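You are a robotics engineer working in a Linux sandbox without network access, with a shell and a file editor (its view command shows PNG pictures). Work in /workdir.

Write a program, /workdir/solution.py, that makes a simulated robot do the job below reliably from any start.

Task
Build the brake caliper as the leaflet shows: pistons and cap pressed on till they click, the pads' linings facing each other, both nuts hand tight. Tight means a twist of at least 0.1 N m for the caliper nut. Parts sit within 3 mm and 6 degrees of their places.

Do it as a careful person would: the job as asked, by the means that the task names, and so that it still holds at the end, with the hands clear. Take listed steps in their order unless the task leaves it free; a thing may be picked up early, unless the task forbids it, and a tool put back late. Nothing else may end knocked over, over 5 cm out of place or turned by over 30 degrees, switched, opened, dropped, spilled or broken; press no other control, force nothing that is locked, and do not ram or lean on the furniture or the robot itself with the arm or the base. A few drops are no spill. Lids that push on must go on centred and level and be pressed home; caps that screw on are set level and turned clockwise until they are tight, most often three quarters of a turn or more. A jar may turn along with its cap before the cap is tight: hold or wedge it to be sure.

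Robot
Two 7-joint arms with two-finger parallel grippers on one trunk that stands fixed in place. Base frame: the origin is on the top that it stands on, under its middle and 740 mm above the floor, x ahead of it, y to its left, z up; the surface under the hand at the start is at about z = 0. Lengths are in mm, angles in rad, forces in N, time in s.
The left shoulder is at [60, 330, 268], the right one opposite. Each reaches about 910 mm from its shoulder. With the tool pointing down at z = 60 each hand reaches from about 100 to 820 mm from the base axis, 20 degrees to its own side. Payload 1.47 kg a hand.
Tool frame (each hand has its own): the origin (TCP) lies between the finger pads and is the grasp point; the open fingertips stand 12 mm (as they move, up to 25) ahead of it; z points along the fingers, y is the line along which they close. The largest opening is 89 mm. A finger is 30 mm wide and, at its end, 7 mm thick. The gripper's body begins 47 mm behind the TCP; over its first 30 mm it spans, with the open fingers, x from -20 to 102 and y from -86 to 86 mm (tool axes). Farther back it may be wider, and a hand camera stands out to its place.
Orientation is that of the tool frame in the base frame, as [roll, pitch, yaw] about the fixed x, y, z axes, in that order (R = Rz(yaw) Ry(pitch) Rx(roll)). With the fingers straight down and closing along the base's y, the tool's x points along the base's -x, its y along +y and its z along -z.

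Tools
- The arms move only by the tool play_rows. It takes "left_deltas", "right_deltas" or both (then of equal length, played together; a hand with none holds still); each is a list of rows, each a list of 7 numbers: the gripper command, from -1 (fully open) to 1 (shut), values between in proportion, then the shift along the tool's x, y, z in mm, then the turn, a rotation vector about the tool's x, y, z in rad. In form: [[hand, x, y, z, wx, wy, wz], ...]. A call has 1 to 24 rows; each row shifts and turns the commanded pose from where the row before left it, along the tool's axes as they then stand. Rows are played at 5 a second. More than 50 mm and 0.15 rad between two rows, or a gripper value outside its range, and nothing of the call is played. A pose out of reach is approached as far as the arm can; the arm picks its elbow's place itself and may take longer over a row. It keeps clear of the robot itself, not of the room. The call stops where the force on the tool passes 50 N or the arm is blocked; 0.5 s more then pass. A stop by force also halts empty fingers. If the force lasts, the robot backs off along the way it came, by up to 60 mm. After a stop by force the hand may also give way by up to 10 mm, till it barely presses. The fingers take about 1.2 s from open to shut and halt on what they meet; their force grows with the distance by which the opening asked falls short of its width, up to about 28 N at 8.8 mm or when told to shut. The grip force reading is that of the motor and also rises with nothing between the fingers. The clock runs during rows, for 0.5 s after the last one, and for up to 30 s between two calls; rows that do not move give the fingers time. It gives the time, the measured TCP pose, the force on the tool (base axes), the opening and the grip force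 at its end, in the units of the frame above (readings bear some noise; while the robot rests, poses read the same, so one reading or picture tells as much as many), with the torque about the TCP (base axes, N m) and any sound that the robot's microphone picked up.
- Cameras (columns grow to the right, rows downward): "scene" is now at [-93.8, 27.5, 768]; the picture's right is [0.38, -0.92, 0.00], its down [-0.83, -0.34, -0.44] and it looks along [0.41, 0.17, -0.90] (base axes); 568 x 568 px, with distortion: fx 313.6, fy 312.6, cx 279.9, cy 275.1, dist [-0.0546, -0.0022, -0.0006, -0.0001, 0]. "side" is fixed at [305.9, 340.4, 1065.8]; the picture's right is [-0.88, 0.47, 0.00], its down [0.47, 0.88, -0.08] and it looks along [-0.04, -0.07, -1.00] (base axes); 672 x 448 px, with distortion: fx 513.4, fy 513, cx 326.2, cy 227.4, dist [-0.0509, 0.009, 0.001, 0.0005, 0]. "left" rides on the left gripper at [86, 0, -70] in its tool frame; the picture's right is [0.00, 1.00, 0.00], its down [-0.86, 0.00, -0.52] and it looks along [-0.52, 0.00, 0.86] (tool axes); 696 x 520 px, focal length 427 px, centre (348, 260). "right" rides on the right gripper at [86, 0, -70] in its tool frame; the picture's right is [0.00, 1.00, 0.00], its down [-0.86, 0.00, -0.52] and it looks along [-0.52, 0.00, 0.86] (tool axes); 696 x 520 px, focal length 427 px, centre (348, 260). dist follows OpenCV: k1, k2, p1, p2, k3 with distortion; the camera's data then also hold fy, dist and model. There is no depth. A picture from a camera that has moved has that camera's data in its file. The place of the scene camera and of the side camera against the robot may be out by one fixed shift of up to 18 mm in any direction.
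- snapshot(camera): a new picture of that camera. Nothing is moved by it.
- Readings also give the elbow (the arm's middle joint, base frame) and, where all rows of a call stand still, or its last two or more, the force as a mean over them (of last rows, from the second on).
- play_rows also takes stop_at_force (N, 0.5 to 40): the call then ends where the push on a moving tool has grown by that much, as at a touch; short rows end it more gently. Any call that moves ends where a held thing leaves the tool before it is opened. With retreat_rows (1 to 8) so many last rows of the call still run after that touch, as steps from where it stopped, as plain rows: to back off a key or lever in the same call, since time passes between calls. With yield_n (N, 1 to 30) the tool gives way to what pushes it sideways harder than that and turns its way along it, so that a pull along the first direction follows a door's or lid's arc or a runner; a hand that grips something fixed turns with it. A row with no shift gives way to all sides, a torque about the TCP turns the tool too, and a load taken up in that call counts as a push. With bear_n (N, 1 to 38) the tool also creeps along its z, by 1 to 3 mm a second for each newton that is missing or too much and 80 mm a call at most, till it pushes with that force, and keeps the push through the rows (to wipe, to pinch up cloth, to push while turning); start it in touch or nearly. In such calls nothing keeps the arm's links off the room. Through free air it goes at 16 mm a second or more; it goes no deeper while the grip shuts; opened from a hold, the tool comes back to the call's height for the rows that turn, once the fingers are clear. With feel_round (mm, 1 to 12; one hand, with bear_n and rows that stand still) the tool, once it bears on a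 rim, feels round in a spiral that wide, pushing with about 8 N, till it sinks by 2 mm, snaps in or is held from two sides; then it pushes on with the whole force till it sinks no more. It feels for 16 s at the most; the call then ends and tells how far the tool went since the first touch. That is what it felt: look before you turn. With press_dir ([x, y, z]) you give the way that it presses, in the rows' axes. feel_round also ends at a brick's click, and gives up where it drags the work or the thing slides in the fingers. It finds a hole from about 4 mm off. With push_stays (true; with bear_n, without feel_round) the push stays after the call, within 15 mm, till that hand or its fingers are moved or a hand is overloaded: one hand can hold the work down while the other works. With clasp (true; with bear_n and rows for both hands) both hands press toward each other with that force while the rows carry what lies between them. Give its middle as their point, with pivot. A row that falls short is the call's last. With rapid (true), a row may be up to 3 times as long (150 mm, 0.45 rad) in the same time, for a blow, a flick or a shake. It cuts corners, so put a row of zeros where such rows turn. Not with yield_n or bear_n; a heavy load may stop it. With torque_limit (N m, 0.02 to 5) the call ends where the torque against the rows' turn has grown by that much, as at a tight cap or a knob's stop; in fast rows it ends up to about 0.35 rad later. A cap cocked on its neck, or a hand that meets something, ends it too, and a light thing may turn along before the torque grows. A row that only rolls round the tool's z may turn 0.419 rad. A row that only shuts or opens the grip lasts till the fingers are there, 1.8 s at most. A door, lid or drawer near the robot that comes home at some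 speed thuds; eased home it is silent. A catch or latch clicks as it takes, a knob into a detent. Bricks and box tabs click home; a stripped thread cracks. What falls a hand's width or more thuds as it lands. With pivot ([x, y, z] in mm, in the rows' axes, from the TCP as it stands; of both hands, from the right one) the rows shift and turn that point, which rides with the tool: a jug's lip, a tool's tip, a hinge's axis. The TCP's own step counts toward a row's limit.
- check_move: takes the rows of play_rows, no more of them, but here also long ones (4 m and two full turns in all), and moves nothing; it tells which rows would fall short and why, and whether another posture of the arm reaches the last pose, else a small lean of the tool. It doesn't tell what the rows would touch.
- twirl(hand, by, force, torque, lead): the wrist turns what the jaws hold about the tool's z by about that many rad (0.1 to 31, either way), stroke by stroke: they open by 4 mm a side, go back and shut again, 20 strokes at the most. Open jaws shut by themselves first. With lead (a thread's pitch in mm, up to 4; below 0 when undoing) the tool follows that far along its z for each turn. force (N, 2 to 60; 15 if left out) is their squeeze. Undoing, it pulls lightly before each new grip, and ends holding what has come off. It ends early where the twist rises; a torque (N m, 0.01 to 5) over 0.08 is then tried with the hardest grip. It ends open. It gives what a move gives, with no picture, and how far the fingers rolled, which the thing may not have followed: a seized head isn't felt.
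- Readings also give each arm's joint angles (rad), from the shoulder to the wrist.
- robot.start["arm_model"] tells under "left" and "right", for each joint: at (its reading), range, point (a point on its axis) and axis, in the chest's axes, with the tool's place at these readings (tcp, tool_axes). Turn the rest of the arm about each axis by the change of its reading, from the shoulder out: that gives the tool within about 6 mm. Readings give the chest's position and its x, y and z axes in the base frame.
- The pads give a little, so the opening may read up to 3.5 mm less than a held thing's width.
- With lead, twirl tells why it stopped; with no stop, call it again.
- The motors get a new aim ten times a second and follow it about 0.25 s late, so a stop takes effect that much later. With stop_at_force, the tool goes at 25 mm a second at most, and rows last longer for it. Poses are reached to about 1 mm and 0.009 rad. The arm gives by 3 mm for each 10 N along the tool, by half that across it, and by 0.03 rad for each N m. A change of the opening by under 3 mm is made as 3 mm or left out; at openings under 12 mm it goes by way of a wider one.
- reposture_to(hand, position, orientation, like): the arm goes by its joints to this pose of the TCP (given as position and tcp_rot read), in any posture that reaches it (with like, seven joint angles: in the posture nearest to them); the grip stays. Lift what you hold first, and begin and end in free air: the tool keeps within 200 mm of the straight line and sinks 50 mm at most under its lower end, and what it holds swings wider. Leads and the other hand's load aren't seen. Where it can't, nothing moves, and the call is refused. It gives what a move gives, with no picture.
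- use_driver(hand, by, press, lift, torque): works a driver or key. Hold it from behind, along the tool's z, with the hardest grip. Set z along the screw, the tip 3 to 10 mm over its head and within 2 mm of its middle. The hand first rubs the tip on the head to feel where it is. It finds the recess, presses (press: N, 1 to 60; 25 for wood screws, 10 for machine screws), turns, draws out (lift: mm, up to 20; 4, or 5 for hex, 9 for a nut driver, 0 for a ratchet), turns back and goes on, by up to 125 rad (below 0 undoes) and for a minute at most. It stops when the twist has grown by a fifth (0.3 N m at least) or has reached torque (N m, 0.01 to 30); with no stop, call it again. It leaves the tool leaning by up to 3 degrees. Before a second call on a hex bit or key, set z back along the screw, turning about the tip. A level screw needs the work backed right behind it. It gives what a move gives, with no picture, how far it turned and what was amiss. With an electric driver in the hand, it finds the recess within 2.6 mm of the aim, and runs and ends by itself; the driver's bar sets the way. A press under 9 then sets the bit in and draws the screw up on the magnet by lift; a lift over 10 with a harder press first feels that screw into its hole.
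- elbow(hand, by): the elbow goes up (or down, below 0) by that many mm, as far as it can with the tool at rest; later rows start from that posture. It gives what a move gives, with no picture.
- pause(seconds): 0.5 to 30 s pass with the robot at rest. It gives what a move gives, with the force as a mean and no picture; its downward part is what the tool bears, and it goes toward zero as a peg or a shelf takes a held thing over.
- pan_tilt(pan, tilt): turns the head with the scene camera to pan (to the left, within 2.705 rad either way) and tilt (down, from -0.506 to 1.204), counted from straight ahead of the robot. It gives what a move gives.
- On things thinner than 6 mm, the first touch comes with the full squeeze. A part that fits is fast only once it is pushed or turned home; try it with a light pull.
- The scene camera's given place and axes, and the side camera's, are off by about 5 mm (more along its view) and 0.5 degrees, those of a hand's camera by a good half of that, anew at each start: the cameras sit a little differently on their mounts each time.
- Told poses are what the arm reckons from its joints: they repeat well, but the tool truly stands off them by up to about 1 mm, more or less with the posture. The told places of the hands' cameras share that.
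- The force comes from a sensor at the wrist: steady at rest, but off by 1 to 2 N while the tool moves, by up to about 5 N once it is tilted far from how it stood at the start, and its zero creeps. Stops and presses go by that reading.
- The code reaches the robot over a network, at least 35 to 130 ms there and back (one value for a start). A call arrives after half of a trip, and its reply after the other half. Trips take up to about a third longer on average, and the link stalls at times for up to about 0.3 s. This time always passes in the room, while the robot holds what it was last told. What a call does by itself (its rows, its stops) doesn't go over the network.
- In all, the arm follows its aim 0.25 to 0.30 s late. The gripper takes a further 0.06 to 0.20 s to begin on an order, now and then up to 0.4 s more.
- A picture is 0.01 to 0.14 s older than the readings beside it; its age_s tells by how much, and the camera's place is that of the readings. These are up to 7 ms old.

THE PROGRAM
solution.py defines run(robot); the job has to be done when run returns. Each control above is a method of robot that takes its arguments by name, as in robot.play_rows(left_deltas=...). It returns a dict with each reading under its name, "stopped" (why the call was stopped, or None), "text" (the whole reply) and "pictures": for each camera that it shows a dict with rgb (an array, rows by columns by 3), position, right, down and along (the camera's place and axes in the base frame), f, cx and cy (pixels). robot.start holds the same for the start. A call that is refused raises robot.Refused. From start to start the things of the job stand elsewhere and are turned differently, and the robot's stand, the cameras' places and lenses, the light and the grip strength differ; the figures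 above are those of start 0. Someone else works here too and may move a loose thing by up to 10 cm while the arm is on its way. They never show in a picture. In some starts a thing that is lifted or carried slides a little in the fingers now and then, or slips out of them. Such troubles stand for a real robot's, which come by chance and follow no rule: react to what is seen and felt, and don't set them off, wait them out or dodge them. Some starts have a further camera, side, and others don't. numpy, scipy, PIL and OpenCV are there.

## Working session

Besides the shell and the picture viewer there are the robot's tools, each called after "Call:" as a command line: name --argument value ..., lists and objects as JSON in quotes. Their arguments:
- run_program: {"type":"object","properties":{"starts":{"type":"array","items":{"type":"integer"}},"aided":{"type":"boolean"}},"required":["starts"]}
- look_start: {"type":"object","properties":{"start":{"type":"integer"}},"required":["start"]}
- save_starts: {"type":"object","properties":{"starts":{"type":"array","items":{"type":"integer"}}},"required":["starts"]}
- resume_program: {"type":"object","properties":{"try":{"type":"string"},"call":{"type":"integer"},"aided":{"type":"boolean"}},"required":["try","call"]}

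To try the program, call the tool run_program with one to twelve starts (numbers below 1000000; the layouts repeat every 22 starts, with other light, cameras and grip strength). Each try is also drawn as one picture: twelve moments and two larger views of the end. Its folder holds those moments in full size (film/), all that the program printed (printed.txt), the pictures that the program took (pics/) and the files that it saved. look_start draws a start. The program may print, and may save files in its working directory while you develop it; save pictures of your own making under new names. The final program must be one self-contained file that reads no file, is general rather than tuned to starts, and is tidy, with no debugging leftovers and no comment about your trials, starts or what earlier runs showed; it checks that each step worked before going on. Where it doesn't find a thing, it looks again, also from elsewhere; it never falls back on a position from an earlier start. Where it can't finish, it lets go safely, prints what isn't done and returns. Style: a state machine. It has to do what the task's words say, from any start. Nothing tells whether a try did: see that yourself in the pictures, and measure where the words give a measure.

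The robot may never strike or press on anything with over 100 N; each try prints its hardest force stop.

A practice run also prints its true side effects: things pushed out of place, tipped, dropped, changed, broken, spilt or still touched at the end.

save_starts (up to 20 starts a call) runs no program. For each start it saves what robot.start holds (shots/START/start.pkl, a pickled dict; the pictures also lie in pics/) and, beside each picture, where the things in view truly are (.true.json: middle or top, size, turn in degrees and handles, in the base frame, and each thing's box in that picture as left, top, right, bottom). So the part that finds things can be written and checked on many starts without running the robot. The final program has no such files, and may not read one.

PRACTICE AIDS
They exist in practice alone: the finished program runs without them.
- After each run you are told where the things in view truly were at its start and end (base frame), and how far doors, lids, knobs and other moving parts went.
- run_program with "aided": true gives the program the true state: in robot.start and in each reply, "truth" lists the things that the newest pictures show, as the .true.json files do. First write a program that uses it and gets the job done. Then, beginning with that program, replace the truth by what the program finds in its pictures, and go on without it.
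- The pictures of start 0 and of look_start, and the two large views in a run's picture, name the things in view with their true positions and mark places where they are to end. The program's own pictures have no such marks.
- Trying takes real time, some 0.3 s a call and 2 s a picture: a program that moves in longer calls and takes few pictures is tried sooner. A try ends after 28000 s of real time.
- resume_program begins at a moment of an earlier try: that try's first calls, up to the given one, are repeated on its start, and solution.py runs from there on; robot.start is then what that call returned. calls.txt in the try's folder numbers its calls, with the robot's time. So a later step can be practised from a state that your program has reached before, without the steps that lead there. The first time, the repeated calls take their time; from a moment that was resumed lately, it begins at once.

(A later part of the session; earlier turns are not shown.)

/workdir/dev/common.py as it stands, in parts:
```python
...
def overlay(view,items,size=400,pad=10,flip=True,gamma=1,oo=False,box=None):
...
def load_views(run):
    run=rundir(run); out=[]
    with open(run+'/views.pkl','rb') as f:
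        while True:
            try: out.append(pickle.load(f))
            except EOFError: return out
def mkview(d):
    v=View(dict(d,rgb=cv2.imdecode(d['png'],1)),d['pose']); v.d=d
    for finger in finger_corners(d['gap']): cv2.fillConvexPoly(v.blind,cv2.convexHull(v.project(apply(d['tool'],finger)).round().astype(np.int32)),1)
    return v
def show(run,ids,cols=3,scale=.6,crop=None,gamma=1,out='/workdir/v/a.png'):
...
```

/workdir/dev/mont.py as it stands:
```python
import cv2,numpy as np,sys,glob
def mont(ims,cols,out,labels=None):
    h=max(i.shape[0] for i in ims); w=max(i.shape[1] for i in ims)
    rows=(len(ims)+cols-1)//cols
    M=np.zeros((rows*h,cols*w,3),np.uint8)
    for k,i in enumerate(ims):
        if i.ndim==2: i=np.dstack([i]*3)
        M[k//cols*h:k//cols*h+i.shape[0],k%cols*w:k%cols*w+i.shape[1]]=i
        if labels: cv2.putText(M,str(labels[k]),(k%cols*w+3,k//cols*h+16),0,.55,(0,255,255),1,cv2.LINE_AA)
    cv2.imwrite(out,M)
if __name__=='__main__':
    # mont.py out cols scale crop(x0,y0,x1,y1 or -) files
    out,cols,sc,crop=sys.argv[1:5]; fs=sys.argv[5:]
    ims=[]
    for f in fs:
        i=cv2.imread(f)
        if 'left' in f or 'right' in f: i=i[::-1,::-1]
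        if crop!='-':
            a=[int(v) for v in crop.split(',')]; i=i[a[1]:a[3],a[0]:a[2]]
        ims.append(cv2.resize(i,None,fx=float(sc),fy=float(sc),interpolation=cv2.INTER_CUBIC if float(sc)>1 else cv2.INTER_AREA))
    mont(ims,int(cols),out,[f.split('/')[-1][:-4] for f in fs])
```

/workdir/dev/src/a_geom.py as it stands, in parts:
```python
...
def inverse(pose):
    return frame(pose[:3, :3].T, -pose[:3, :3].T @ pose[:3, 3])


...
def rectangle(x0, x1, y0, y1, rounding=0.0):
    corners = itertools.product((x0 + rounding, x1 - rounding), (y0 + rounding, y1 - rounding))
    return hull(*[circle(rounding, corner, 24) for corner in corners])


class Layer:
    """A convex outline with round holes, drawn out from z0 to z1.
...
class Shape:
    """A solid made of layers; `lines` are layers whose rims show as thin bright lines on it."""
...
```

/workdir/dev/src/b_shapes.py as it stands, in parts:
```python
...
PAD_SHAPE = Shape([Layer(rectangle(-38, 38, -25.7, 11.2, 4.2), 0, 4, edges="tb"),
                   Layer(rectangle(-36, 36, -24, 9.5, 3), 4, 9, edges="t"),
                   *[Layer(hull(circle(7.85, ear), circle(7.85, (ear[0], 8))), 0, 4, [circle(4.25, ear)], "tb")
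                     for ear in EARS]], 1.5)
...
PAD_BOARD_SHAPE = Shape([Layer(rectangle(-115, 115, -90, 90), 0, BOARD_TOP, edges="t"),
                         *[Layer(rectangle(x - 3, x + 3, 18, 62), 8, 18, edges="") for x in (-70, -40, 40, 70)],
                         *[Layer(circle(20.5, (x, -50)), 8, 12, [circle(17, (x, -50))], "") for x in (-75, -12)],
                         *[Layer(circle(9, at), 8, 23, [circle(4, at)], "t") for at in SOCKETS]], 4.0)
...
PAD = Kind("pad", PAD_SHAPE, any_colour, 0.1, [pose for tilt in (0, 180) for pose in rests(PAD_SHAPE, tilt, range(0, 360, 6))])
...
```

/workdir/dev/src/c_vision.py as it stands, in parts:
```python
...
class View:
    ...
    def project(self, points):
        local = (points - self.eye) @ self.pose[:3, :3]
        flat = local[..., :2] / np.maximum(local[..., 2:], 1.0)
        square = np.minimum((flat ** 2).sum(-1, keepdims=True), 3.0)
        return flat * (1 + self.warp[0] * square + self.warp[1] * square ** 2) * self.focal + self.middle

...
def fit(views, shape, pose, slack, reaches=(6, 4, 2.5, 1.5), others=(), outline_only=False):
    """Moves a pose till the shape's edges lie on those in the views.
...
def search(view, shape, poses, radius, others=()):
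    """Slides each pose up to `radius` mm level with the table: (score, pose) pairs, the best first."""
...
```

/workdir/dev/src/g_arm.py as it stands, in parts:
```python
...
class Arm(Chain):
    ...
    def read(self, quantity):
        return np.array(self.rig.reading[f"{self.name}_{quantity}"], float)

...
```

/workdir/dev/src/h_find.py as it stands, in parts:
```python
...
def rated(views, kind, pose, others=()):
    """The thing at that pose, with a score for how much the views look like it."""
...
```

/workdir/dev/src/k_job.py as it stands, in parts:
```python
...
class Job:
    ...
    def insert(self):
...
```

```bash
cd /workdir && cat dev/dbg.py dev/common.py && head -c 9000 runs/013_start19/trace.txt
```

```text
# ---- development hooks
import pickle, time
_LOG = open('log.txt', 'w'); _RIG = []; _SHOTS = []
def log(*a):
    with np.printoptions(precision=2, suppress=True, linewidth=220):
        print(f"{_RIG[-1].reading['time_s']:.0f}" if _RIG else '', *[round(float(v), 2) if isinstance(v, (float, np.floating)) else v for v in a], file=_LOG, flush=True)
def P(pose): return np.r_[pose[:3, 3], np.degrees(rotvec(pose))]
def DP(a, b): return difference(a, b) * [1, 1, 1, 57.3, 57.3, 57.3]
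_init = Rig.__init__
def _rig_init(self, robot):
    _init(self, robot); _RIG.append(self)
Rig.__init__ = _rig_init
_CALLS = open('trace.txt', 'w'); _call = Rig.call
def _rig_call(self, control, **k):
    r = _call(self, control, **k)
    h = k.get('hand') or ('left' if 'left_deltas' in k else 'right')
    o = {a: b for a, b in k.items() if 'deltas' not in a and a not in ('like', 'orientation', 'hand', 'position')}
    print(r['time_s'], control, h, o, r[h + '_position'], 'F', r[h + '_force'], 'M', r[h + '_moment'], 'gap', r[h + '_finger_gap'], r[h + '_grip_force'], r['stopped'] or '', r[h + '_joint angles'] if 'block' in (r['stopped'] or '') else '',
          {a: b for a, b in r.items() if not a.startswith(('left', 'right', 'chest', 'head')) and a not in ('text', 'pictures', 'truth', 'time_s', 'stopped')} or '', file=_CALLS, flush=True)
    return r
Rig.call = _rig_call
_look = Arm.look
def _arm_look(self):
    v = _look(self); v.number = len(_SHOTS); _SHOTS.append(1)
    with open('views.pkl', 'ab') as f:
        pickle.dump(dict(png=cv2.imencode('.png', v.rgb)[1], f=v.focal[0], cx=v.middle[0] + .5, cy=v.middle[1] + .5, pose=v.pose, tool=self.pose, gap=self.gap, arm=self.name, t=self.rig.reading['time_s'],
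                         things=[(getattr(getattr(t, 'kind', None), 'name', '?'), t.pose, t is self.load) for t in self.room.things], grasp=self.grasp), f)
    print(f'v{v.number}', end=' ', file=_LOG)
    return v
Arm.look = _arm_look
import traceback
_TN = {'piston': 'brake piston', 'pin': 'pad pin', 'pad': 'brake pad', 'outer half': 'outer caliper half', 'nut': 'caliper nut', 'cap': 'bleed nipple cap'}
def truth(job):
    T = job.rig.reading.get('truth') or []
    b = [t for t in T if t['name'] == 'caliper body']
    if not b or not job.part: return
    B = shift(*b[0]['centre'][:2]) @ turn(Z * np.radians(b[0]['yaw']))
    log('   TRUE body', b[0]['centre'][:2], b[0]['yaw'], *[(apply(inverse(B), t['centre']).round(1).tolist(), t['tilt']) for t in T if t['name'] == _TN[job.part.kind.name] and norm(apply(inverse(B), t['centre'])[:2]) < 75])
def _wrap(cls, name, after):
    f = getattr(cls, name) if cls else globals()[name]
    def g(*a, **k):
        pre = (a[0].body.pose.copy() if a[0].body else None, a[0].plan.arm.grasp if a[0].plan else None) if cls is Job else None
        t = time.process_time()
        try: r = f(*a, **k)
        except Exception as e:
            log('!!', name, repr(e)); raise
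        after(r, pre, time.process_time() - t, *a); return r
    g.__name__ = name
    if cls: setattr(cls, name, g)
    else: globals()[name] = g
if 'Job' in globals():
    for _n in ('scan_room', 'survey', 'inspect', 'pick', 'set_down', 'insert', 'press', 'screw', 'check', 'recover', 'finish'):
        _wrap(Job, _n, lambda r, p, t, j, n=_n: log('==', n, 'ok', j.step.name if j.step else '', f'cpu {t:.0f}', *((P(j.part.pose), j.part.score) if n == 'inspect' else (j.plan.arm.name, P(j.plan.grasp), j.plan.arm.gap, j.plan.arm.posture) if n == 'pick' else [(t.kind.name, t.centre.round().tolist(), round(t.score, 2)) for t in j.room.things] if n == 'survey' else ())))
    _wrap(Job, 'refit_body', lambda r, p, t, j, v: log('   body', DP(j.body.pose, p[0]), 'z', j.body.pose[2, 3], rated(v, BODY, j.body.pose, j.fitted).score))
    _wrap(Job, 'refit_grasp', lambda r, p, t, j, v, *a: log('   grasp', DP(j.plan.arm.grasp, p[1]), likeness(View(v.picture, j.plan.arm.mount), j.part.shape, j.plan.arm.grasp)[0]))
import glob,os,sys,pickle
D=os.path.dirname(os.path.abspath(__file__)); sys.path.insert(0,D)
for _f in sorted(glob.glob(D+'/src/*.py')): exec(compile(open(_f).read(),_f,'exec'))
from mont import mont
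np.set_printoptions(precision=2,suppress=True,linewidth=200)
def camT(c): return frame(Rotation.from_matrix(np.array([c['right'],c['down'],c['along']]).T).as_matrix(),c['position'])
def tcpT(o,h): return frame(Rotation.from_euler('xyz',o[h+'_tcp_rot']).as_matrix(),o[h+'_position'])
_a=np.arcsin(.517)
M0=frame(np.array([[0,1,0],[-np.cos(_a),0,-np.sin(_a)],[-np.sin(_a),0,np.cos(_a)]]).T,[86,0,-70])
def overlay(view,items,size=400,pad=10,flip=True,gamma=1,oo=False,box=None):
    px=[drawn_edges(view,s,p,outline_only=oo)[1] for s,p in items]; al=np.vstack(px)
    lo,hi=(al.min(0)-pad,al.max(0)+pad) if box is None else (np.array(box[:2]),np.array(box[2:])); k=size/(hi-lo).max()
    A=np.float32([[k,0,-lo[0]*k],[0,k,-lo[1]*k]])
    im=cv2.warpAffine(np.ascontiguousarray(view.rgb[:,:,::-1]),A,tuple(np.ceil((hi-lo)*k).astype(int)),flags=cv2.INTER_CUBIC)
    if gamma!=1: im=(255*(im/255.)**gamma).astype(np.uint8)
    for i,p in enumerate(px):
        for q in (p-lo)*k: cv2.circle(im,tuple(np.round(q*16).astype(int)),10,[(0,255,0),(255,255,0),(255,0,255)][i%3],-1,cv2.LINE_AA,4)
    return np.ascontiguousarray(im[::-1,::-1]) if flip else im
import re as _re
def _parts():
    s=open(D+'/src/g_arm.py').read(); s=s[s.index('    def spare('):]; s=s[:s.index('\n\n')]
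    s=s.replace('return np.min([','return np.array([').replace('], axis=0)',']).T').replace('def spare','def parts')
    exec('if 1:\n'+s,globals()); Arm.parts=parts
_parts()
class FakeRobot:
    def __init__(s,n): s.start=pickle.load(open(f'/workdir/shots/{n}/start.pkl','rb'))
def load_views(run):
    run=rundir(run); out=[]
    with open(run+'/views.pkl','rb') as f:
        while True:
            try: out.append(pickle.load(f))
            except EOFError: return out
def mkview(d):
    v=View(dict(d,rgb=cv2.imdecode(d['png'],1)),d['pose']); v.d=d
    for finger in finger_corners(d['gap']): cv2.fillConvexPoly(v.blind,cv2.convexHull(v.project(apply(d['tool'],finger)).round().astype(np.int32)),1)
    return v
def show(run,ids,cols=3,scale=.6,crop=None,gamma=1,out='/workdir/v/a.png'):
    V=load_views(run); ims=[]
    for i in ids:
        im=cv2.imdecode(V[i]['png'],1)[::-1,::-1,::-1]
        if crop: im=im[crop[1]:crop[3],crop[0]:crop[2]]
        im=(255*(im/255.)**gamma).astype(np.uint8)
        ims.append(cv2.resize(im,None,fx=scale,fy=scale,interpolation=cv2.INTER_AREA if scale<1 else cv2.INTER_CUBIC))
    mont(ims,cols,out,list(ids))

def rundir(run):
    if isinstance(run,str): return run
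    if isinstance(run,tuple): return f'/workdir/runs/{run[0]:03d}_start{run[1]}'
    return glob.glob(f'/workdir/runs/{int(run):03d}_*')[0]
3.0 reposture_to left {} [142.3, 728.9, 277.6] F [0.4, 0.1, 0.3] M [-0.02, 0.06, 0.0] gap 88.8 0.1   
6.1 reposture_to left {} [-199.9, 688.5, 245.9] F [0.6, -0.1, -0.2] M [-0.01, 0.09, 0.0] gap 88.8 0.1   
8.3 reposture_to right {} [457.3, -183.6, 362.2] F [-0.2, -0.2, 0.0] M [0.03, -0.03, 0.01] gap 88.8 0.2   
10.6 reposture_to right {} [358.5, -315.2, 360.1] F [0.2, 0.3, -0.1] M [-0.05, 0.03, 0.0] gap 88.8 0.1   
11.8 pan_tilt right {'pan': 0.15, 'tilt': 1.1} [358.8, -314.9, 360.1] F [0.3, 0.3, -0.1] M [-0.04, 0.04, 0.0] gap 88.8 0.0   
15.0 reposture_to right {} [316.2, -305.1, 302.4] F [0.1, -0.1, -0.3] M [0.0, 0.02, 0.0] gap 88.8 0.2   
17.5 reposture_to right {} [270.4, -304.7, 239.2] F [0.4, 0.8, 0.1] M [-0.11, 0.05, 0.04] gap 88.8 0.0   
18.6 pause right {'seconds': 0.5} [270.6, -304.6, 239.3] F [0.3, 0.4, 0.0] M [-0.06, 0.05, 0.03] gap 88.8 0.0   
22.3 reposture_to right {} [300.9, -222.0, 243.6] F [0.2, 0.5, 0.0] M [-0.08, 0.02, 0.03] gap 88.8 0.1   
25.7 reposture_to right {} [300.3, -123.8, 248.0] F [0.4, 0.4, 0.1] M [-0.05, 0.06, 0.01] gap 88.8 0.0   
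27.9 reposture_to right {} [270.8, -79.7, 238.9] F [0.4, 0.7, 0.1] M [-0.09, 0.05, 0.03] gap 88.8 0.0   
29.1 pause right {'seconds': 0.5} [271.0, -80.2, 238.8] F [0.5, 0.6, -0.1] M [-0.09, 0.08, 0.04] gap 88.8 0.1   
31.7 reposture_to right {} [335.2, -185.6, 306.5] F [0.5, 0.2, -0.4] M [-0.04, 0.08, 0.01] gap 88.8 0.1   
34.1 reposture_to right {} [358.1, -314.9, 360.4] F [0.1, 0.1, 0.1] M [-0.02, 0.02, 0.0] gap 88.8 0.0   
36.3 reposture_to left {} [165.4, 639.7, 281.5] F [0.4, 0.0, -0.6] M [-0.01, 0.06, -0.01] gap 88.8 0.1   
39.4 reposture_to left {} [271.6, 400.1, 239.3] F [-0.3, 0.3, -0.1] M [-0.06, -0.03, 0.01] gap 88.8 0.0   
40.5 pause right {'seconds': 0.5} [358.6, -315.1, 359.9] F [0.2, 0.0, 0.0] M [0.0, 0.03, 0.01] gap 88.8 0.1   
42.2 reposture_to left {} [271.0, 159.2, 239.4] F [0.5, 0.2, 0.4] M [-0.03, 0.06, 0.0] gap 88.8 0.0   
43.4 pause right {'seconds': 0.5} [358.5, -315.2, 359.9] F [0.1, 0.0, -0.2] M [0.0, 0.02, 0.0] gap 88.8 0.0   
75.1 reposture_to left {} [240.8, 381.9, 92.1] F [0.1, -0.2, -0.1] M [0.03, 0.01, -0.02] gap 88.8 0.1   
76.2 pause right {'seconds': 0.5} [358.7, -314.9, 359.9] F [0.1, 0.0, -0.2] M [0.0, 0.01, 0.0] gap 88.8 0.1   
78.1 reposture_to left {} [241.2, 358.4, 92.0] F [-0.1, 0.2, 0.3] M [-0.04, -0.03, 0.0] gap 88.8 0.0   
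79.2 pause right {'seconds': 0.5} [358.6, -315.1, 359.9] F [0.1, 0.1, 0.0] M [-0.01, 0.02, 0.0] gap 88.8 0.1   
83.1 reposture_to left {} [416.3, 279.6, 183.3] F [0.1, -0.5, -0.6] M [0.02, 0.0, 0.03] gap 88.8 0.0   
84.9 reposture_to left {} [418.2, 385.0, 169.6] F [0.6, -0.2, 0.1] M [0.02, 0.09, 0.03] gap 88.8 0.1   
86.7 reposture_to left {} [225.0, 370.4, 96.3] F [0.0, 0.0, 0.1] M [0.0, 0.01, 0.0] gap 88.8 0.1   
87.9 pause right {'seconds': 0.5} [358.6, -315.1, 359.9] F [0.2, 0.0, -0.1] M [0.0, 0.03, 0.0] gap 88.8 0.1   
89.9 play_rows left {} [225.2, 370.4, 96.3] F [0.1, -0.1, 0.1] M [0.02, 0.03, 0.0] gap 48.4 0.0   
91.3 play_rows left {} [224.4, 371.0, 66.7] F [0.0, 0.3, 0.3] M [-0.04, 0.01, 0.01] gap 48.4 0.1   
93.4 play_rows left {'stop_at_force': 5} [224.2, 371.2, 46.4] F [0.1, 0.3, 0.2] M [-0.04, 0.02, 0.01] gap 48.4 0.1   
94.9 play_rows left {} [224.5, 371.2, 46.5] F [0.2, 0.2, 0.2] M [-0.02, -0.02, 0.01] gap 31.9 28.0   
97.0 play_rows left {} [224.7, 370.7, 96.1] F [0.0, -0.3, -0.7] M [0.04, 0.0, 0.0] gap 31.9 28.1   
99.1 reposture_to left {} [260.0, 180.0, 237.2] F [0.1, -0.2, -1.0] M [0.03, 0.02, 0.01] gap 31.9 28.0   
101.4 reposture_to left {} [107.1, 99.0, 400.1] F [0.3, -0.4, -0.7] M [0.06, 0.03, 0.01] gap 31.6 27.8   
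103.6 reposture_to left {} [161.7, 55.0, 343.8] F [-0.2, -0.6, -0.7] M [0.08, 0.02, 0.06] gap 31.6 28.1   
105.1 reposture_to left {} [230.8, 33.8, 256.1] F [-0.3, 0.1, -0.6] M [0.02, 0.0, 0.02] gap 31.6 28.0   
106.6 reposture_to left {} [286.7, 47.7, 143.7] F [-0.2, 0.4, -0.5] M [-0.05, 0.0, 0.0] gap 31.6 27.4   
107.8 pause right {'seconds': 0.5} [358.6, -315.1, 359.9] F [-0.1, 0.1, -0.1] M [-0.02, -0.01, 0.0] gap 88.8 0.2   
110.0 play_rows left {} [286.4, 48.2, 100.3] F [-0.2, 0.0, -0.6] M [-0.01, -0.02, 0.0] gap 31.6 27.9   
111.2 pause right {'seconds': 0.5} [358.6, -315.1, 359.9] F [0.0, 0.0, -0.1] M [0.0, 0.01, 0.0] gap 88.8 0.0   
112.4 play_rows left {} [287.0, 48.3, 96.2] F [-0.2, 0.1, -0.6] M [-0.01, -0.02, 0.0] gap 31.6 28.0   
114.7 play_rows left {'stop_at_force': 4} [286.9, 48.2, 88.0] F [-0.5, -0.2, -0.7] M [-0.03, -0.02, 0.0] gap 31.6 27.8   
116.5 play_rows left {'stop_at_force': 5} [287.0, 47.5, 80.8] F [-0.7, 1.0, 1.9] M [-0.03, 0.0, 0.0] gap 31.6 27.9   
117.3 pause right {'seconds': 0.5} [358.6, -315.1, 359.9] F [-0.2, 0.3, 0.0] M [-0.04, -0.02, 0.0] gap 88.8 0.0 stopped (left hand): the force on the tool passed its limit at 50 N (the readings are from after the stop); the commanded pose is now the measured one  {'stops so far': '1, the hardest at 50 N', 'stopped (left hand)': 'the force on the tool passed its limit at 50 N (the readings are from after the stop); the commanded pose is now the measured one'}
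118.5 play_rows left {} [286.4, 48.0, 80.8] F [-0.1, 0.3, 0.0] M [-0.05, -0.02, 0.0] gap 40.0 0.0   {'stops so far': '1, the hardest at 50 N'}
120.4 play_rows left {} [287.0, 48.7, 131.2] F [0.0, 0.2, 0.0] M [-0.03, 0.02, 0.0] gap 40.0 0.0   {'stops so far': '1, the hardest at 50 N'}
122.1 play_rows left {} [287.0, 48.6, 131.0] F [0.1, 0.1, 0.1] M [-0.02, 0.02, 0.0] gap 88.5 0.1   {'stops so far': '1, the hardest at 50 N'}
124.0 play_rows left {} [287.0, 48.6, 130.9] F [0.2, 0.1, 0.1] M [-0.02, 0.03, -0.01] gap 17.6 0.1   {'stops so far': '1, the hardest at 50 N'}
124.9 reposture_to left {} [287.0, 48.5, 134.1] F [0.0, 0.0, 0.0] M [0.0, 0.0, 0.0] gap 17.6 0.0   {'stops so far': '1, the hardest at 50 N'}
126.2 play_rows left {} [286.4, 48.6, 104.6] F [0.1, 0.2, 0.1] M [-0.03, 0.02, 0.0] gap 17.6 0.1   {'stops so far': '1, the hardest at 50 N'}
130.1 play_rows left {'stop_at_force': 4} [287.2, 47.6, 86.1] F [0.1, 0.4, 0.8] M [-0.05, 0.02, 0.01] gap 17.6 0.0 stopped in row 16 (left hand): the force on the tool changed by as much as was asked; the commanded pose now lies on the row's line, as far along as the tool got  {'stops so far': '1, the hardest at 50 N', 'stopped in row 16 (left hand)': "the force on the tool changed by as much as was asked; the commanded pose now lies on the row's line, as far along as the tool got"}
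132.4 play_rows left {'bear_n': 15} [287.1, 47.6, 84.9] F [-2.1, 3.1, 14.9] M [0.03, 0.1, 0.0] gap 17.9 1.4   {'heard': 'snap', 'stops so far': '1, the hardest at 50 N'}
134.6 play_rows left {'bear_n': 25} [287.2, 47.5, 84.8] F [-3.2, 3.3, 24.0] M [0.12, 0.21, 0.01] gap 18.5 2.3   {'stops so far': '1, the hardest at 50 N'}
137.5 play_rows left {'bear_n': 38} [287.5, 46.8, 84.6] F [-4.0, 6.7, 42.0] M [0.36, 0.29, 0.02] gap 17.9 4.6   {'stops so far': '1, the hardest at 50 N'}
138.6 play_rows left {} [286.0, 49.1, 87.7] F [0.0, 0.2, -0.2] M [-0.03, 0.01, 0.0] gap 15.7 0.1 stopped in row 3 (left hand): the held thing left the tool; the commanded pose is now the measured one  {'stops so far': '1, the hardest at 50 N', 'stopped in row 3 (left hand)': 'the held thing left the tool; the commanded pose is now the measured one'}
140.5 play_rows left {} [285.9, 49.0, 87.4] F [-0.3, 0.1, 0.0] M [-0.02, -0.04, 0.0] gap 88.8 0.0   {'stops so far': '1, the hardest at 50 N'}
142.3 reposture_to left {} [286.5, 46.5, 123.7] F [0.0, 0.0, -0.2] M [0.0, -0.01, 0.0] gap 88.8 0.1   {'stops so far': '1, the hardest at 50 N'}
143.4 pause right {'seconds': 0.5} [358.6, -315.1, 359.9] F [0.0, 0.2, -0.2] M [-0.03, 0.01, 0.0] gap 88.8 0.1   {'stops so far': '1, the hardest at 50 N'}
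145.8 reposture_to left {} [285.0, 48.0, 123.5] F [0.0, 0.4, 0.1] M [-0.05, 0.01, 0.0] gap 88.8 0.0   {'stops so far': '1, the hardest at 50 N'}
147.0 pause right {'seconds': 0.5} [358.6, -315.1, 359.9] F [0.0, 0.1, 0.0] M [-0.01, 0.01, 0.0] gap 88.8 0.1   {'stops so far': '1, the hardest at 50 N'}
149.5 reposture_to left {} [397.5, 137.7, 220.1] F [0.1, -0.1, 0.1] M [0.01, 0.02, 0.02] gap 88.8 0.0   {'stops so far': '1, the hardest at 50 N'}
150.8 reposture_to left {} [444.0, 241.1, 328.5] F [-0.1, 0.5, 0.3] M [-0.05, 0.03, -0.04] gap 88.8 0.1   {'stops so far': '1, the hardest at 50 N'}
152.3 reposture_to left {} [430.8, 328.2, 411.3] F [0.4, 0.4, 0.4] M [-0.06, 0.06, 0.0] gap 88.8 0.0   {'stops so far': '1, the hardest at 50 N'}
154.1 reposture_to left {} [484.7, 555.2, 439.7] F [0.3, 0.0, 0.3] M [-0.04, 0.06, 0.06] gap 88.8 0.1   {'stops so far': '1, the hardest at 50 N'}
155.7 reposture_to left {} [237.7, 799.2, 367.9] F [0.4, 0.5, 0.4] M [-0.09, 0.08, 0.02] gap 88.8 0.0   {'stops so far': '1, the hardest at 50 N'}
157.3 reposture_to left {} [-202.5, 686.7, 244.6] F [0.0, -0.3, 0.1] M [0.04, 0.01, 0.01] gap 88.8 0.1   {'stops so far': '1, the hardest at 50 N'}
159.1 reposture_to right {} [468.5, -42.6, 290.7] F [-0.3, -0.4, -0.1] M [0.06, -0.05, 0.02] gap 88.8 0.1   {'
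```

```bash
cd /workdir && cat runs/013_start19/log.txt | cut -c1-260 && grep -n "play_rows" runs/013_start19/trace.txt | sed -e "s/{'stops so far.*//" -e 's/the force on the tool changed by as much.*/TOUCH/' | sed -n 22,70p | cut -c1-200
```

```text
12 == scan_room ok piston cpu 1
v0 v1 v2 v3 43 == survey ok piston cpu 52 ('leaflet', [531.0, 204.0, 133.0], 0.69) ('cloth', [542.0, -198.0, 55.0], 0.0) ('caliper body', [268.0, 41.0, 60.0], 0.9) ('pad board', [276.0, 296.0, 11.0], 0.76) ('parts board', [289.0, -186.0, 9.0], 0.79) ('outer ha
v4 v5 79 == inspect ok piston cpu 2 [224.67 370.05   8.74  -0.     0.   164.45] 0.84
v6 97 == pick ok piston cpu 1 left [  0.    -0.    37.85 142.8  109.58  -0.  ] 31.9 [ 0.82 -0.46 -0.8   2.78  2.66 -0.75  1.48]
v7 108    grasp [-0.03  0.02 -0.02 -0.05  0.97  0.08] 0.88
108    body [-0.43  0.73 -0.98 -0.08  0.1  -0.07] z -0.99 0.72
v8 111    grasp [-0.03 -0.   -0.19 -0.05 -0.37  0.05] 0.88
111    body [ 0.11  0.17  0.14  0.02  0.13 -0.02] z -0.85 0.65
116 height 6.18 [ 0.26 -0.51  6.18  0.13 -0.07 -0.05] [-0.7  1.   1.9]
116    TRUE body [268.0, 41.0] 37.0 ([18.8, -6.6, 55.0], 0)
v9 122 == insert ok piston cpu 1
132 15 [ 0.45 -0.35  0.53  0.28  0.07  0.  ] [-2.1  3.1 14.9] ['heard: snap', 'stops so far: 1, the hardest at 50 N']
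135 25 [ 0.55 -0.45  0.43  0.32  0.1  -0.11] [-3.2  3.3 24. ] ['stops so far: 1, the hardest at 50 N']
138 38 [ 0.85 -1.15  0.23  0.32  0.1  -0.17] [-4.   6.7 42. ] ['stops so far: 1, the hardest at 50 N']
140 == press ok piston cpu 0
v10 v11 147    body [0.04 0.09 0.16 0.1  0.02 0.02] z -0.69 0.75
147 check 0.72 [ -0.07  -0.2    0.41  -0.47   0.48 107.84]
147    TRUE body [268.0, 41.0] 37.0 ([18.0, -6.0, 49.0], 0)
147 == check ok piston cpu 1
v12 v13 166 == inspect ok piston cpu 3 [266.27 202.62   8.78  -0.     0.   157.39] 0.85
v14 181 == pick ok piston cpu 1 right [ -0.     0.    37.85  23.49 178.46   0.  ] 31.6 [ 0.87  0.52  0.38  1.78 -0.23  0.89  2.01]
v15 186    grasp [-0.   -0.04  0.19  0.1   0.57  0.  ] 0.88
186    body [-0.62 -0.51  0.43  0.05 -0.17  0.1 ] z -0.26 0.8
v16 189    grasp [-0.01 -0.   -0.09  0.02 -0.15  0.05] 0.81
189    body [ 0.3   0.15 -0.11 -0.05 -0.05  0.03] z -0.37 0.74
192 height 16.35 [-0.2   0.16 16.35 -0.25  0.06  0.07] [-0.2  0.  -1. ]
192    TRUE body [268.0, 41.0] 37.0 ([18.0, -6.0, 49.0], 0) ([-18.4, -6.2, 65.0], 0)
v17 198 == insert ok piston cpu 1
209 15 [ 0.14  0.43  1.47 -0.08 -0.03 -0.11] [-4.2 -6.1 14.6] ['stops so far: 1, the hardest at 50 N']
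212 25 [ 0.74  2.43  1.07 -0.02  0.11 -0.17] [-6.5 -7.6 26.9] ['stops so far: 1, the hardest at 50 N']
215 38 [ 0.14  2.43 -0.73 -0.26 -0.36 -0.12] [ -8.9 -12.1  37.3] ['heard: snap', 'stops so far: 1, the hardest at 50 N']
218 == press ok piston cpu 0
v18 v19 225    body [ 0.31  0.17  0.42  0.05 -0.04 -0.07] z 0.05 0.9
225 check 0.94 [   0.07   -0.14    0.47   -0.56    0.3  -179.24]
225    TRUE body [268.0, 41.0] 37.0 ([18.0, -6.0, 49.0], 0) ([-18.4, -6.2, 49.0], 0)
225 == check ok pin cpu 2
v20 v21 234 == inspect ok pin cpu 1 [227.14 250.95   8.89   0.04   0.39 -87.3 ] 0.84
v22 251 == pick ok pin cpu 5 right [  13.77    0.     54.44 -151.13  -87.25   13.22] 6.7 [ 0.81  0.61  0.53  1.64 -0.14  0.93  1.81]
v23 255    grasp [ 0.01  0.    0.17 -0.03  0.19  0.02] 0.75
255    body [-0.03 -0.17 -0.53  0.07 -0.06  0.02] z -0.48 0.87
v24 259    grasp [ 0.   -0.02  0.07  0.02  0.11 -0.01] 0.58
259    body [-0.05  0.15  0.14 -0.01  0.01 -0.02] z -0.33 0.72
265 height -0.07 [ 0.59 -0.04 -0.07 -0.04 -0.36 -0.12] [-0.3  0.1  0.3]
265    TRUE body [268.0, 41.0] 37.0 ([26.4, 20.1, 61.0], 0)
v25 272 == insert ok pin cpu 1
v26 v27 278    body [ 0.16 -0.27 -0.12 -0.05 -0.06  0.01] z -0.46 0.86
278 check 0.88 [  0.11  -0.08   0.07  -0.14   0.   -85.22]
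278    TRUE body [268.0, 41.0] 37.0 ([25.6, 20.7, 61.0], 0)
278 == check ok pin cpu 1
v28 v29 285 == inspect ok pin cpu 1 [228.32 210.82   9.18   0.29   0.11 -88.32] 0.87
v30 302 == pick ok pin cpu 5 right [-13.43   0.    54.44 170.76  45.76  14.94] 6.7 [ 1.16  0.52  0.18  1.66 -0.24  1.1   2.47]
v31 307    grasp [-0.    0.01 -0.1   0.03  0.1   0.01] 0.77
307    body [-0.49  0.    0.13 -0.05  0.18  0.04] z -0.33 0.82
v32 310    grasp [ 0.   -0.02  0.04  0.    0.05  0.  ] 0.79
310    body [-0.12 -0.03 -0.18 -0.03  0.02  0.02] z -0.51 0.75
317 height 0.72 [ 0.17  0.28  0.72  0.03  0.19 -0.16] [-0.4  0.2  0.4]
317    TRUE body [268.0, 41.0] 37.0 ([25.6, 20.7, 61.0], 0) ([-25.8, 20.7, 61.0], 0)
v33 323 == insert ok pin cpu 1
v34 v35 335    body [ 0.82  0.29  0.26 -0.05 -0.17  0.01] z -0.25 0.89
335 check 0.86 [  0.13   0.41   0.15   0.55  -0.41 -50.8 ]
335    TRUE body [268.0, 41.0] 37.0 ([25.6, 20.7, 61.0], 0) ([-25.8, 20.7, 61.0], 0)
335 == check ok pad with its lining up cpu 1
v36 v37 350 == inspect ok pad with its lining up cpu 5 [ 321.05  352.32   21.14 -126.11 -128.44    0.  ] 0.81
350 !! pick Setback('no way to take the pad')
350 == recover ok pad with its lining up cpu 0
75:175.1 play_rows right {} [265.8, 202.3, 66.2] F [-0.1, -0.1, -0.1] M [0.0, -0.01, 0.0] gap 47.9 0.1   
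76:177.2 play_rows right {'stop_at_force': 5} [266.2, 202.3, 46.3] F [-0.1, 0.0, -0.3] M [-0.01, -0.02, 0.0] gap 47.9 0.0   
77:178.7 play_rows right {} [266.3, 202.3, 46.4] F [0.2, 0.1, 0.1] M [-0.03, 0.0, 0.0] gap 31.6 28.4   
78:180.8 play_rows right {} [266.2, 202.6, 96.2] F [0.0, 0.1, -0.9] M [-0.02, -0.01, 0.0] gap 31.6 27.9   
82:187.8 play_rows right {} [256.8, 25.0, 101.3] F [-0.1, -0.2, -0.7] M [0.04, -0.03, 0.0] gap 31.6 27.7   
84:190.2 play_rows right {} [256.5, 25.8, 97.3] F [-0.2, 0.3, -1.1] M [-0.06, -0.05, 0.0] gap 31.6 27.6   
85:192.4 play_rows right {'stop_at_force': 4} [256.9, 25.8, 91.7] F [-0.2, 0.0, -1.0] M [-0.04, -0.04, -0.01] gap 31.6 27.6 stopped in row 8 (right hand): TOUCH
87:194.8 play_rows right {} [257.1, 25.9, 91.8] F [0.0, 0.1, -0.1] M [-0.02, 0.01, -0.02] gap 40.0 0.0   
88:196.5 play_rows right {} [256.5, 25.0, 142.3] F [-0.1, 0.1, -0.2] M [-0.02, -0.02, 0.0] gap 40.0 0.0   
89:198.2 play_rows right {} [256.5, 25.0, 142.1] F [-0.1, 0.1, -0.3] M [-0.02, -0.02, 0.0] gap 88.5 0.1   
90:200.1 play_rows right {} [256.5, 25.0, 142.0] F [-0.1, 0.2, -0.1] M [-0.03, -0.02, 0.0] gap 17.9 0.2   
92:202.4 play_rows right {} [256.8, 25.0, 105.1] F [-0.1, 0.0, -0.2] M [-0.01, -0.02, 0.0] gap 17.9 0.1   
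93:206.3 play_rows right {'stop_at_force': 4} [256.7, 25.2, 86.6] F [-0.3, 0.1, 0.8] M [-0.05, -0.02, -0.01] gap 17.9 0.0 stopped in row 16 (right hand): TOUCH
94:208.6 play_rows right {'bear_n': 15} [256.8, 25.7, 86.4] F [-4.2, -6.1, 14.6] M [-0.27, 0.05, -0.05] gap 18.5 1.5   
95:211.8 play_rows right {'bear_n': 25} [257.4, 27.7, 86.0] F [-6.5, -7.6, 26.9] M [-0.39, 0.24, -0.09] gap 15.7 1.2   
96:214.7 play_rows right {'bear_n': 38} [256.8, 27.7, 84.2] F [-8.9, -12.1, 37.3] M [-0.6, 0.2, -0.1] gap 23.5 5.6   {'heard': 'snap', 'stops so far': '1, the hardest at 50 N'}
97:216.1 play_rows right {} [257.6, 26.0, 85.4] F [0.0, -4.3, 5.3] M [-0.12, -0.03, 0.02] gap 15.1 2.5 stopped in row 2 (right hand): the held thing left the tool; the commanded pose is now the measur
98:218.2 play_rows right {} [257.4, 25.5, 84.8] F [-0.1, 0.1, -0.1] M [-0.03, -0.02, -0.01] gap 88.8 0.0   
110:243.5 play_rows right {} [223.9, 252.5, 114.8] F [0.3, 0.7, 0.0] M [-0.11, 0.03, 0.02] gap 23.2 0.0   
111:245.0 play_rows right {} [224.4, 252.5, 84.9] F [0.4, 0.5, 0.2] M [-0.09, 0.05, 0.02] gap 23.2 0.0   
112:247.1 play_rows right {'stop_at_force': 5} [224.2, 252.4, 65.0] F [0.2, 0.6, -0.2] M [-0.09, 0.04, 0.02] gap 23.2 0.1   
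113:248.5 play_rows right {} [224.2, 252.5, 65.0] F [0.2, 0.6, -0.1] M [-0.09, 0.04, 0.02] gap 6.7 27.6   
114:250.6 play_rows right {} [223.8, 252.7, 115.1] F [0.3, 0.8, -0.3] M [-0.13, 0.05, 0.02] gap 6.7 27.5   
118:257.5 play_rows right {} [272.4, 72.5, 120.2] F [-0.2, 0.4, -0.1] M [-0.07, -0.02, 0.01] gap 6.7 27.3   
120:259.9 play_rows right {} [272.2, 72.4, 115.9] F [-0.1, 0.5, -0.2] M [-0.09, -0.01, 0.01] gap 6.7 27.3   
121:262.2 play_rows right {'stop_at_force': 4} [272.6, 72.5, 108.1] F [-0.2, 0.5, -0.1] M [-0.08, -0.03, 0.01] gap 6.7 27.8   
122:265.4 play_rows right {'stop_at_force': 5} [273.1, 72.8, 94.0] F [-0.3, 0.1, 0.3] M [-0.05, -0.03, 0.0] gap 6.7 27.6 stopped in row 12 (right hand): TOUCH
124:268.1 play_rows right {} [273.2, 72.9, 93.9] F [-0.2, 0.2, -0.3] M [-0.05, -0.01, 0.01] gap 14.8 0.1   
125:269.7 play_rows right {} [274.2, 73.0, 145.1] F [-0.1, 0.9, -0.1] M [-0.12, -0.02, 0.03] gap 14.8 0.1   
126:271.6 play_rows right {} [273.9, 72.3, 144.4] F [0.0, 0.2, -0.3] M [-0.04, 0.01, 0.01] gap 88.8 0.0   
137:294.5 play_rows right {} [230.4, 207.0, 114.7] F [-0.8, -0.3, -0.4] M [0.01, -0.13, 0.01] gap 22.7 0.1   
138:296.0 play_rows right {} [230.3, 207.3, 85.1] F [-0.8, -0.4, -0.1] M [0.05, -0.1, 0.02] gap 22.7 0.0   
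139:298.1 play_rows right {'stop_at_force': 5} [230.0, 207.6, 64.9] F [-0.8, -0.5, 0.0] M [0.07, -0.13, 0.02] gap 22.7 0.0   
140:299.5 play_rows right {} [229.9, 207.6, 65.0] F [-0.8, -0.5, 0.0] M [0.06, -0.13, 0.02] gap 6.7 27.6   
141:301.6 play_rows right {} [229.6, 207.4, 115.1] F [-0.9, -0.5, 0.0] M [0.07, -0.13, 0.02] gap 6.7 27.2   
145:309.0 play_rows right {} [238.0, 42.6, 119.3] F [-0.1, 0.0, -0.1] M [-0.02, -0.02, 0.0] gap 6.7 27.7   
147:311.4 play_rows right {} [237.8, 42.6, 115.1] F [-0.1, 0.2, -0.2] M [-0.03, -0.02, 0.0] gap 6.7 27.9   
148:313.7 play_rows right {'stop_at_force': 4} [237.8, 42.9, 106.9] F [0.0, 0.2, -0.2] M [-0.04, -0.01, -0.01] gap 6.7 27.6   
149:316.9 play_rows right {'stop_at_force': 5} [238.1, 43.3, 94.0] F [-0.4, 0.2, 0.4] M [-0.07, -0.06, -0.02] gap 6.7 27.8 stopped in row 12 (right hand): TOUCH
151:319.3 play_rows right {} [238.1, 43.2, 93.9] F [-0.2, 0.4, 0.0] M [-0.07, -0.04, -0.02] gap 14.8 0.1   
152:321.0 play_rows right {} [238.0, 42.5, 144.1] F [-0.1, 0.2, -0.3] M [-0.05, -0.03, -0.01] gap 14.8 0.1   
153:322.9 play_rows right {} [237.9, 42.8, 144.3] F [-0.1, 0.1, -0.2] M [-0.03, -0.01, -0.01] gap 88.8 0.1   
```

```bash
cd /workdir
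python3 -c "
exec(open('dev/common.py').read().replace('__file__','\"dev/common.py\"'))
show(13,[36,37],2,1.0,(50,60,650,470))
"; cat shots/19/pics/*scene.true.json | python3 -c "
import json,sys
for t in json.load(sys.stdin):
    if 'pad' in t['name']: print(t)
" | cut -c1-300
```

```text
Traceback (most recent call last):
  File "<string>", line 4, in <module>
    if 'pad' in t['name']: print(t)
                ~^^^^^^^^
TypeError: string indices must be integers, not 'str'
```

View /workdir/v/a.png

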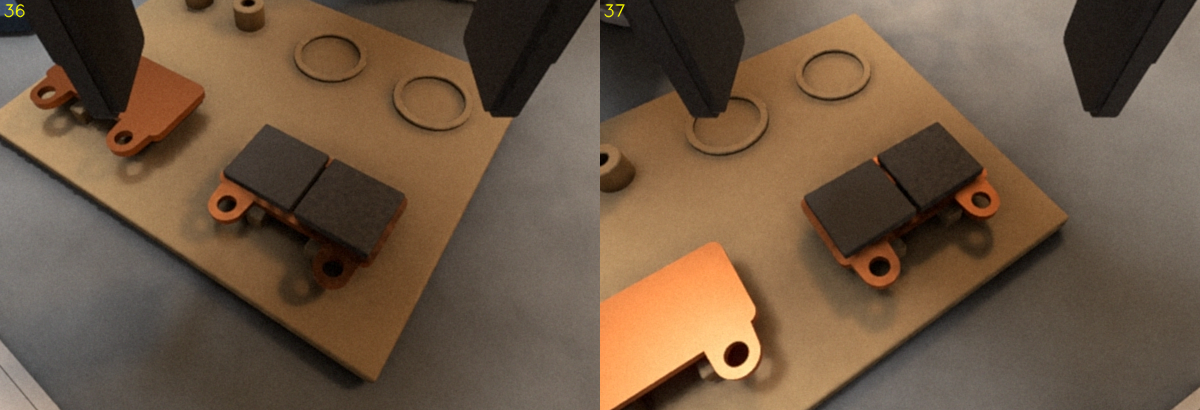

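```bash
cd /workdir && cat dev/joint.py && cat > /tmp/t1.py <<'E'
import sys; sys.path.insert(0,'/workdir/dev')
from common import *
V=load_views(13); vs=[mkview(V[i]) for i in (36,37)]
pads=[p for n,p,_ in V[36]['things'] if n=='pad']; board=[p for n,p,_ in V[36]['things'] if n=='pad board'][0]
for p in pads: print(p[:3,3],p[2,2], inverse(board)@p)
p=[p for p in pads if p[2,2]>0][0]
p=search(vs[0],PAD_SHAPE,[p],5)[0][1]
p=fit(vs,PAD_SHAPE,p,[5,5,5,.001,.001,.1])
print(p,rated(vs,PAD,p).score)
b=fit(vs,PAD_BOARD_SHAPE,board,[5,5,1,.001,.001,.1],(10,6,4,2))
rails=Shape([Layer(rectangle(x - 3, x + 3, 18, 62), 9, 18) for x in (-70, -40, 40, 70)],1.5)
mont([overlay(v,[(PAD_SHAPE,p),(rails,b)],600,box=np.r_[v.project(p[:3,3])-130,v.project(p[:3,3])+130],gamma=.7) for v in vs],2,'v/a.png')
E
python3 /tmp/t1.py
```

```text
from common import *
from scipy.spatial import cKDTree
def dgeom(make,g,free):
    B=make(g); key=lambda s:np.c_[s.points,3*s.face_a,3*s.face_b]
    D=np.zeros((len(B.points),3,len(g)))
    for k in free:
        h=g.copy();h[k]+=.1; C=make(h); j=cKDTree(key(C)).query(key(B))[1] if len(C.points)!=len(B.points) or norm(C.points-B.points).max()>1 else np.arange(len(B.points))
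        d=C.points[j]-B.points; t=unit(B.tangents+C.tangents[j]); d-=t*(d*t).sum(1)[:,None]; D[:,:,k]=np.clip(d/.1,-2,2)
    return B,D
def joint(make,g,obs,mounts,poses,reaches=(8,6,5,4,3,2,2,1.5,1.5,1.5),free=None,mslack=[4,4,4,.01,.01,.01],pslack=[5,5,.5,.002,.002,.1],jit=[.15,.15,.15,.001,.001,.001],oo=False,gs=1.):
    """obs: list of (view, tool pose, mount key, pose key)"""
    free=range(len(g)) if free is None else free
    mk=list(mounts); pk=list(poses); J=[np.zeros(6) for o in obs]; ng=len(g); g=g.copy(); g0=g.copy()
    m0=dict(mounts);p0=dict(poses)
    N=ng+6*(len(mk)+len(pk)+len(obs)); sl=lambda i:slice(ng+6*i,ng+6*i+6)
    for reach in reaches:
        B,D=dgeom(make,g,free); H=np.zeros((N,N)); b=np.zeros(N); H[:ng,:ng]=np.eye(ng)/gs**2; b[:ng]=(g0-g)/gs**2*.1; allm=[]
        def prior(i,s,d): H[sl(i),sl(i)]+=np.diag(1/np.square(s)); b[sl(i)]-=d/np.square(s)
        for i,k in enumerate(mk): prior(i,mslack,difference(mounts[k],m0[k]))
        for i,k in enumerate(pk): prior(len(mk)+i,pslack,difference(poses[k],p0[k]))
        for i,(v,T,m,p) in enumerate(obs):
            io=len(mk)+len(pk)+i; prior(io,jit,J[i]); Tj=nudged(T,J[i]); v.pose=Tj@mounts[m]; P=poses[p]
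            pts,found,n,c=measured_edges(v,B,P,reach,outline_only=oo); idx,px,_=drawn_edges(v,B,P,outline_only=oo); idx=idx[v.shows(px)]
            w=apply(P,pts); px=v.project(w); miss=((found-px)*n).sum(1)
            s=np.stack([((v.project(w+.1*a)-px)*n).sum(1)*10 for a in (X,Y,Z)],1)
            A=np.zeros((len(w),N)); A[:,:ng]=np.einsum('ni,nik->nk',s@P[:3,:3],D[idx])
            A[:,sl(len(mk)+pk.index(p))]=np.c_[s,np.cross(w-P[:3,3],s)]
            A[:,sl(io)]=-np.c_[s,np.cross(w-Tj[:3,3],s)]
            A[:,sl(mk.index(m))]=-np.c_[s@Tj[:3,:3],np.cross(w-v.eye,s)@Tj[:3,:3]]
            wt=c**2/(1+(miss/(.4*reach))**2)**(2 if reach<3 else 1); H+=(A.T*wt)@A; b+=(A.T*wt)@miss; allm+=list(abs(miss[c>.4]))
        x=np.linalg.solve(H,b); g=g+x[:ng]
        for i,k in enumerate(mk): mounts[k]=nudged(mounts[k],x[sl(i)])
        for i,k in enumerate(pk): poses[k]=nudged(poses[k],x[sl(len(mk)+i)])
        for i in range(len(obs)): J[i]=J[i]+x[sl(len(mk)+len(pk)+i)]
    for i,(v,T,m,p) in enumerate(obs): v.pose=nudged(T,J[i])@mounts[m]
    u=np.array([1,1,1,1e3,1e3,1e3])
    print('g',g,'miss',np.median(allm).round(3),'jit',np.std(J,0)*u)
    return g,make(g),np.array(J)*u
U=np.array([1,1,1,1e3,1e3,1e3])
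[319.81 351.6   18.  ] 0.9992398804353058 [[  1.    -0.01   0.02 -54.95]
 [  0.01   1.    -0.03  44.76]
 [ -0.02   0.03   1.    18.03]
 [  0.     0.     0.     1.  ]]
[322.06 241.52  27.  ] -0.9994011311115527 [[-1.   -0.01 -0.01 55.15]
 [-0.01  1.    0.03 45.03]
 [ 0.01  0.03 -1.   27.01]
 [ 0.    0.    0.    1.  ]]
[[  0.01   1.    -0.03 320.95]
 [ -1.     0.01  -0.02 352.48]
 [ -0.02   0.03   1.    16.46]
 [  0.     0.     0.     1.  ]] 0.7863488983413323
```

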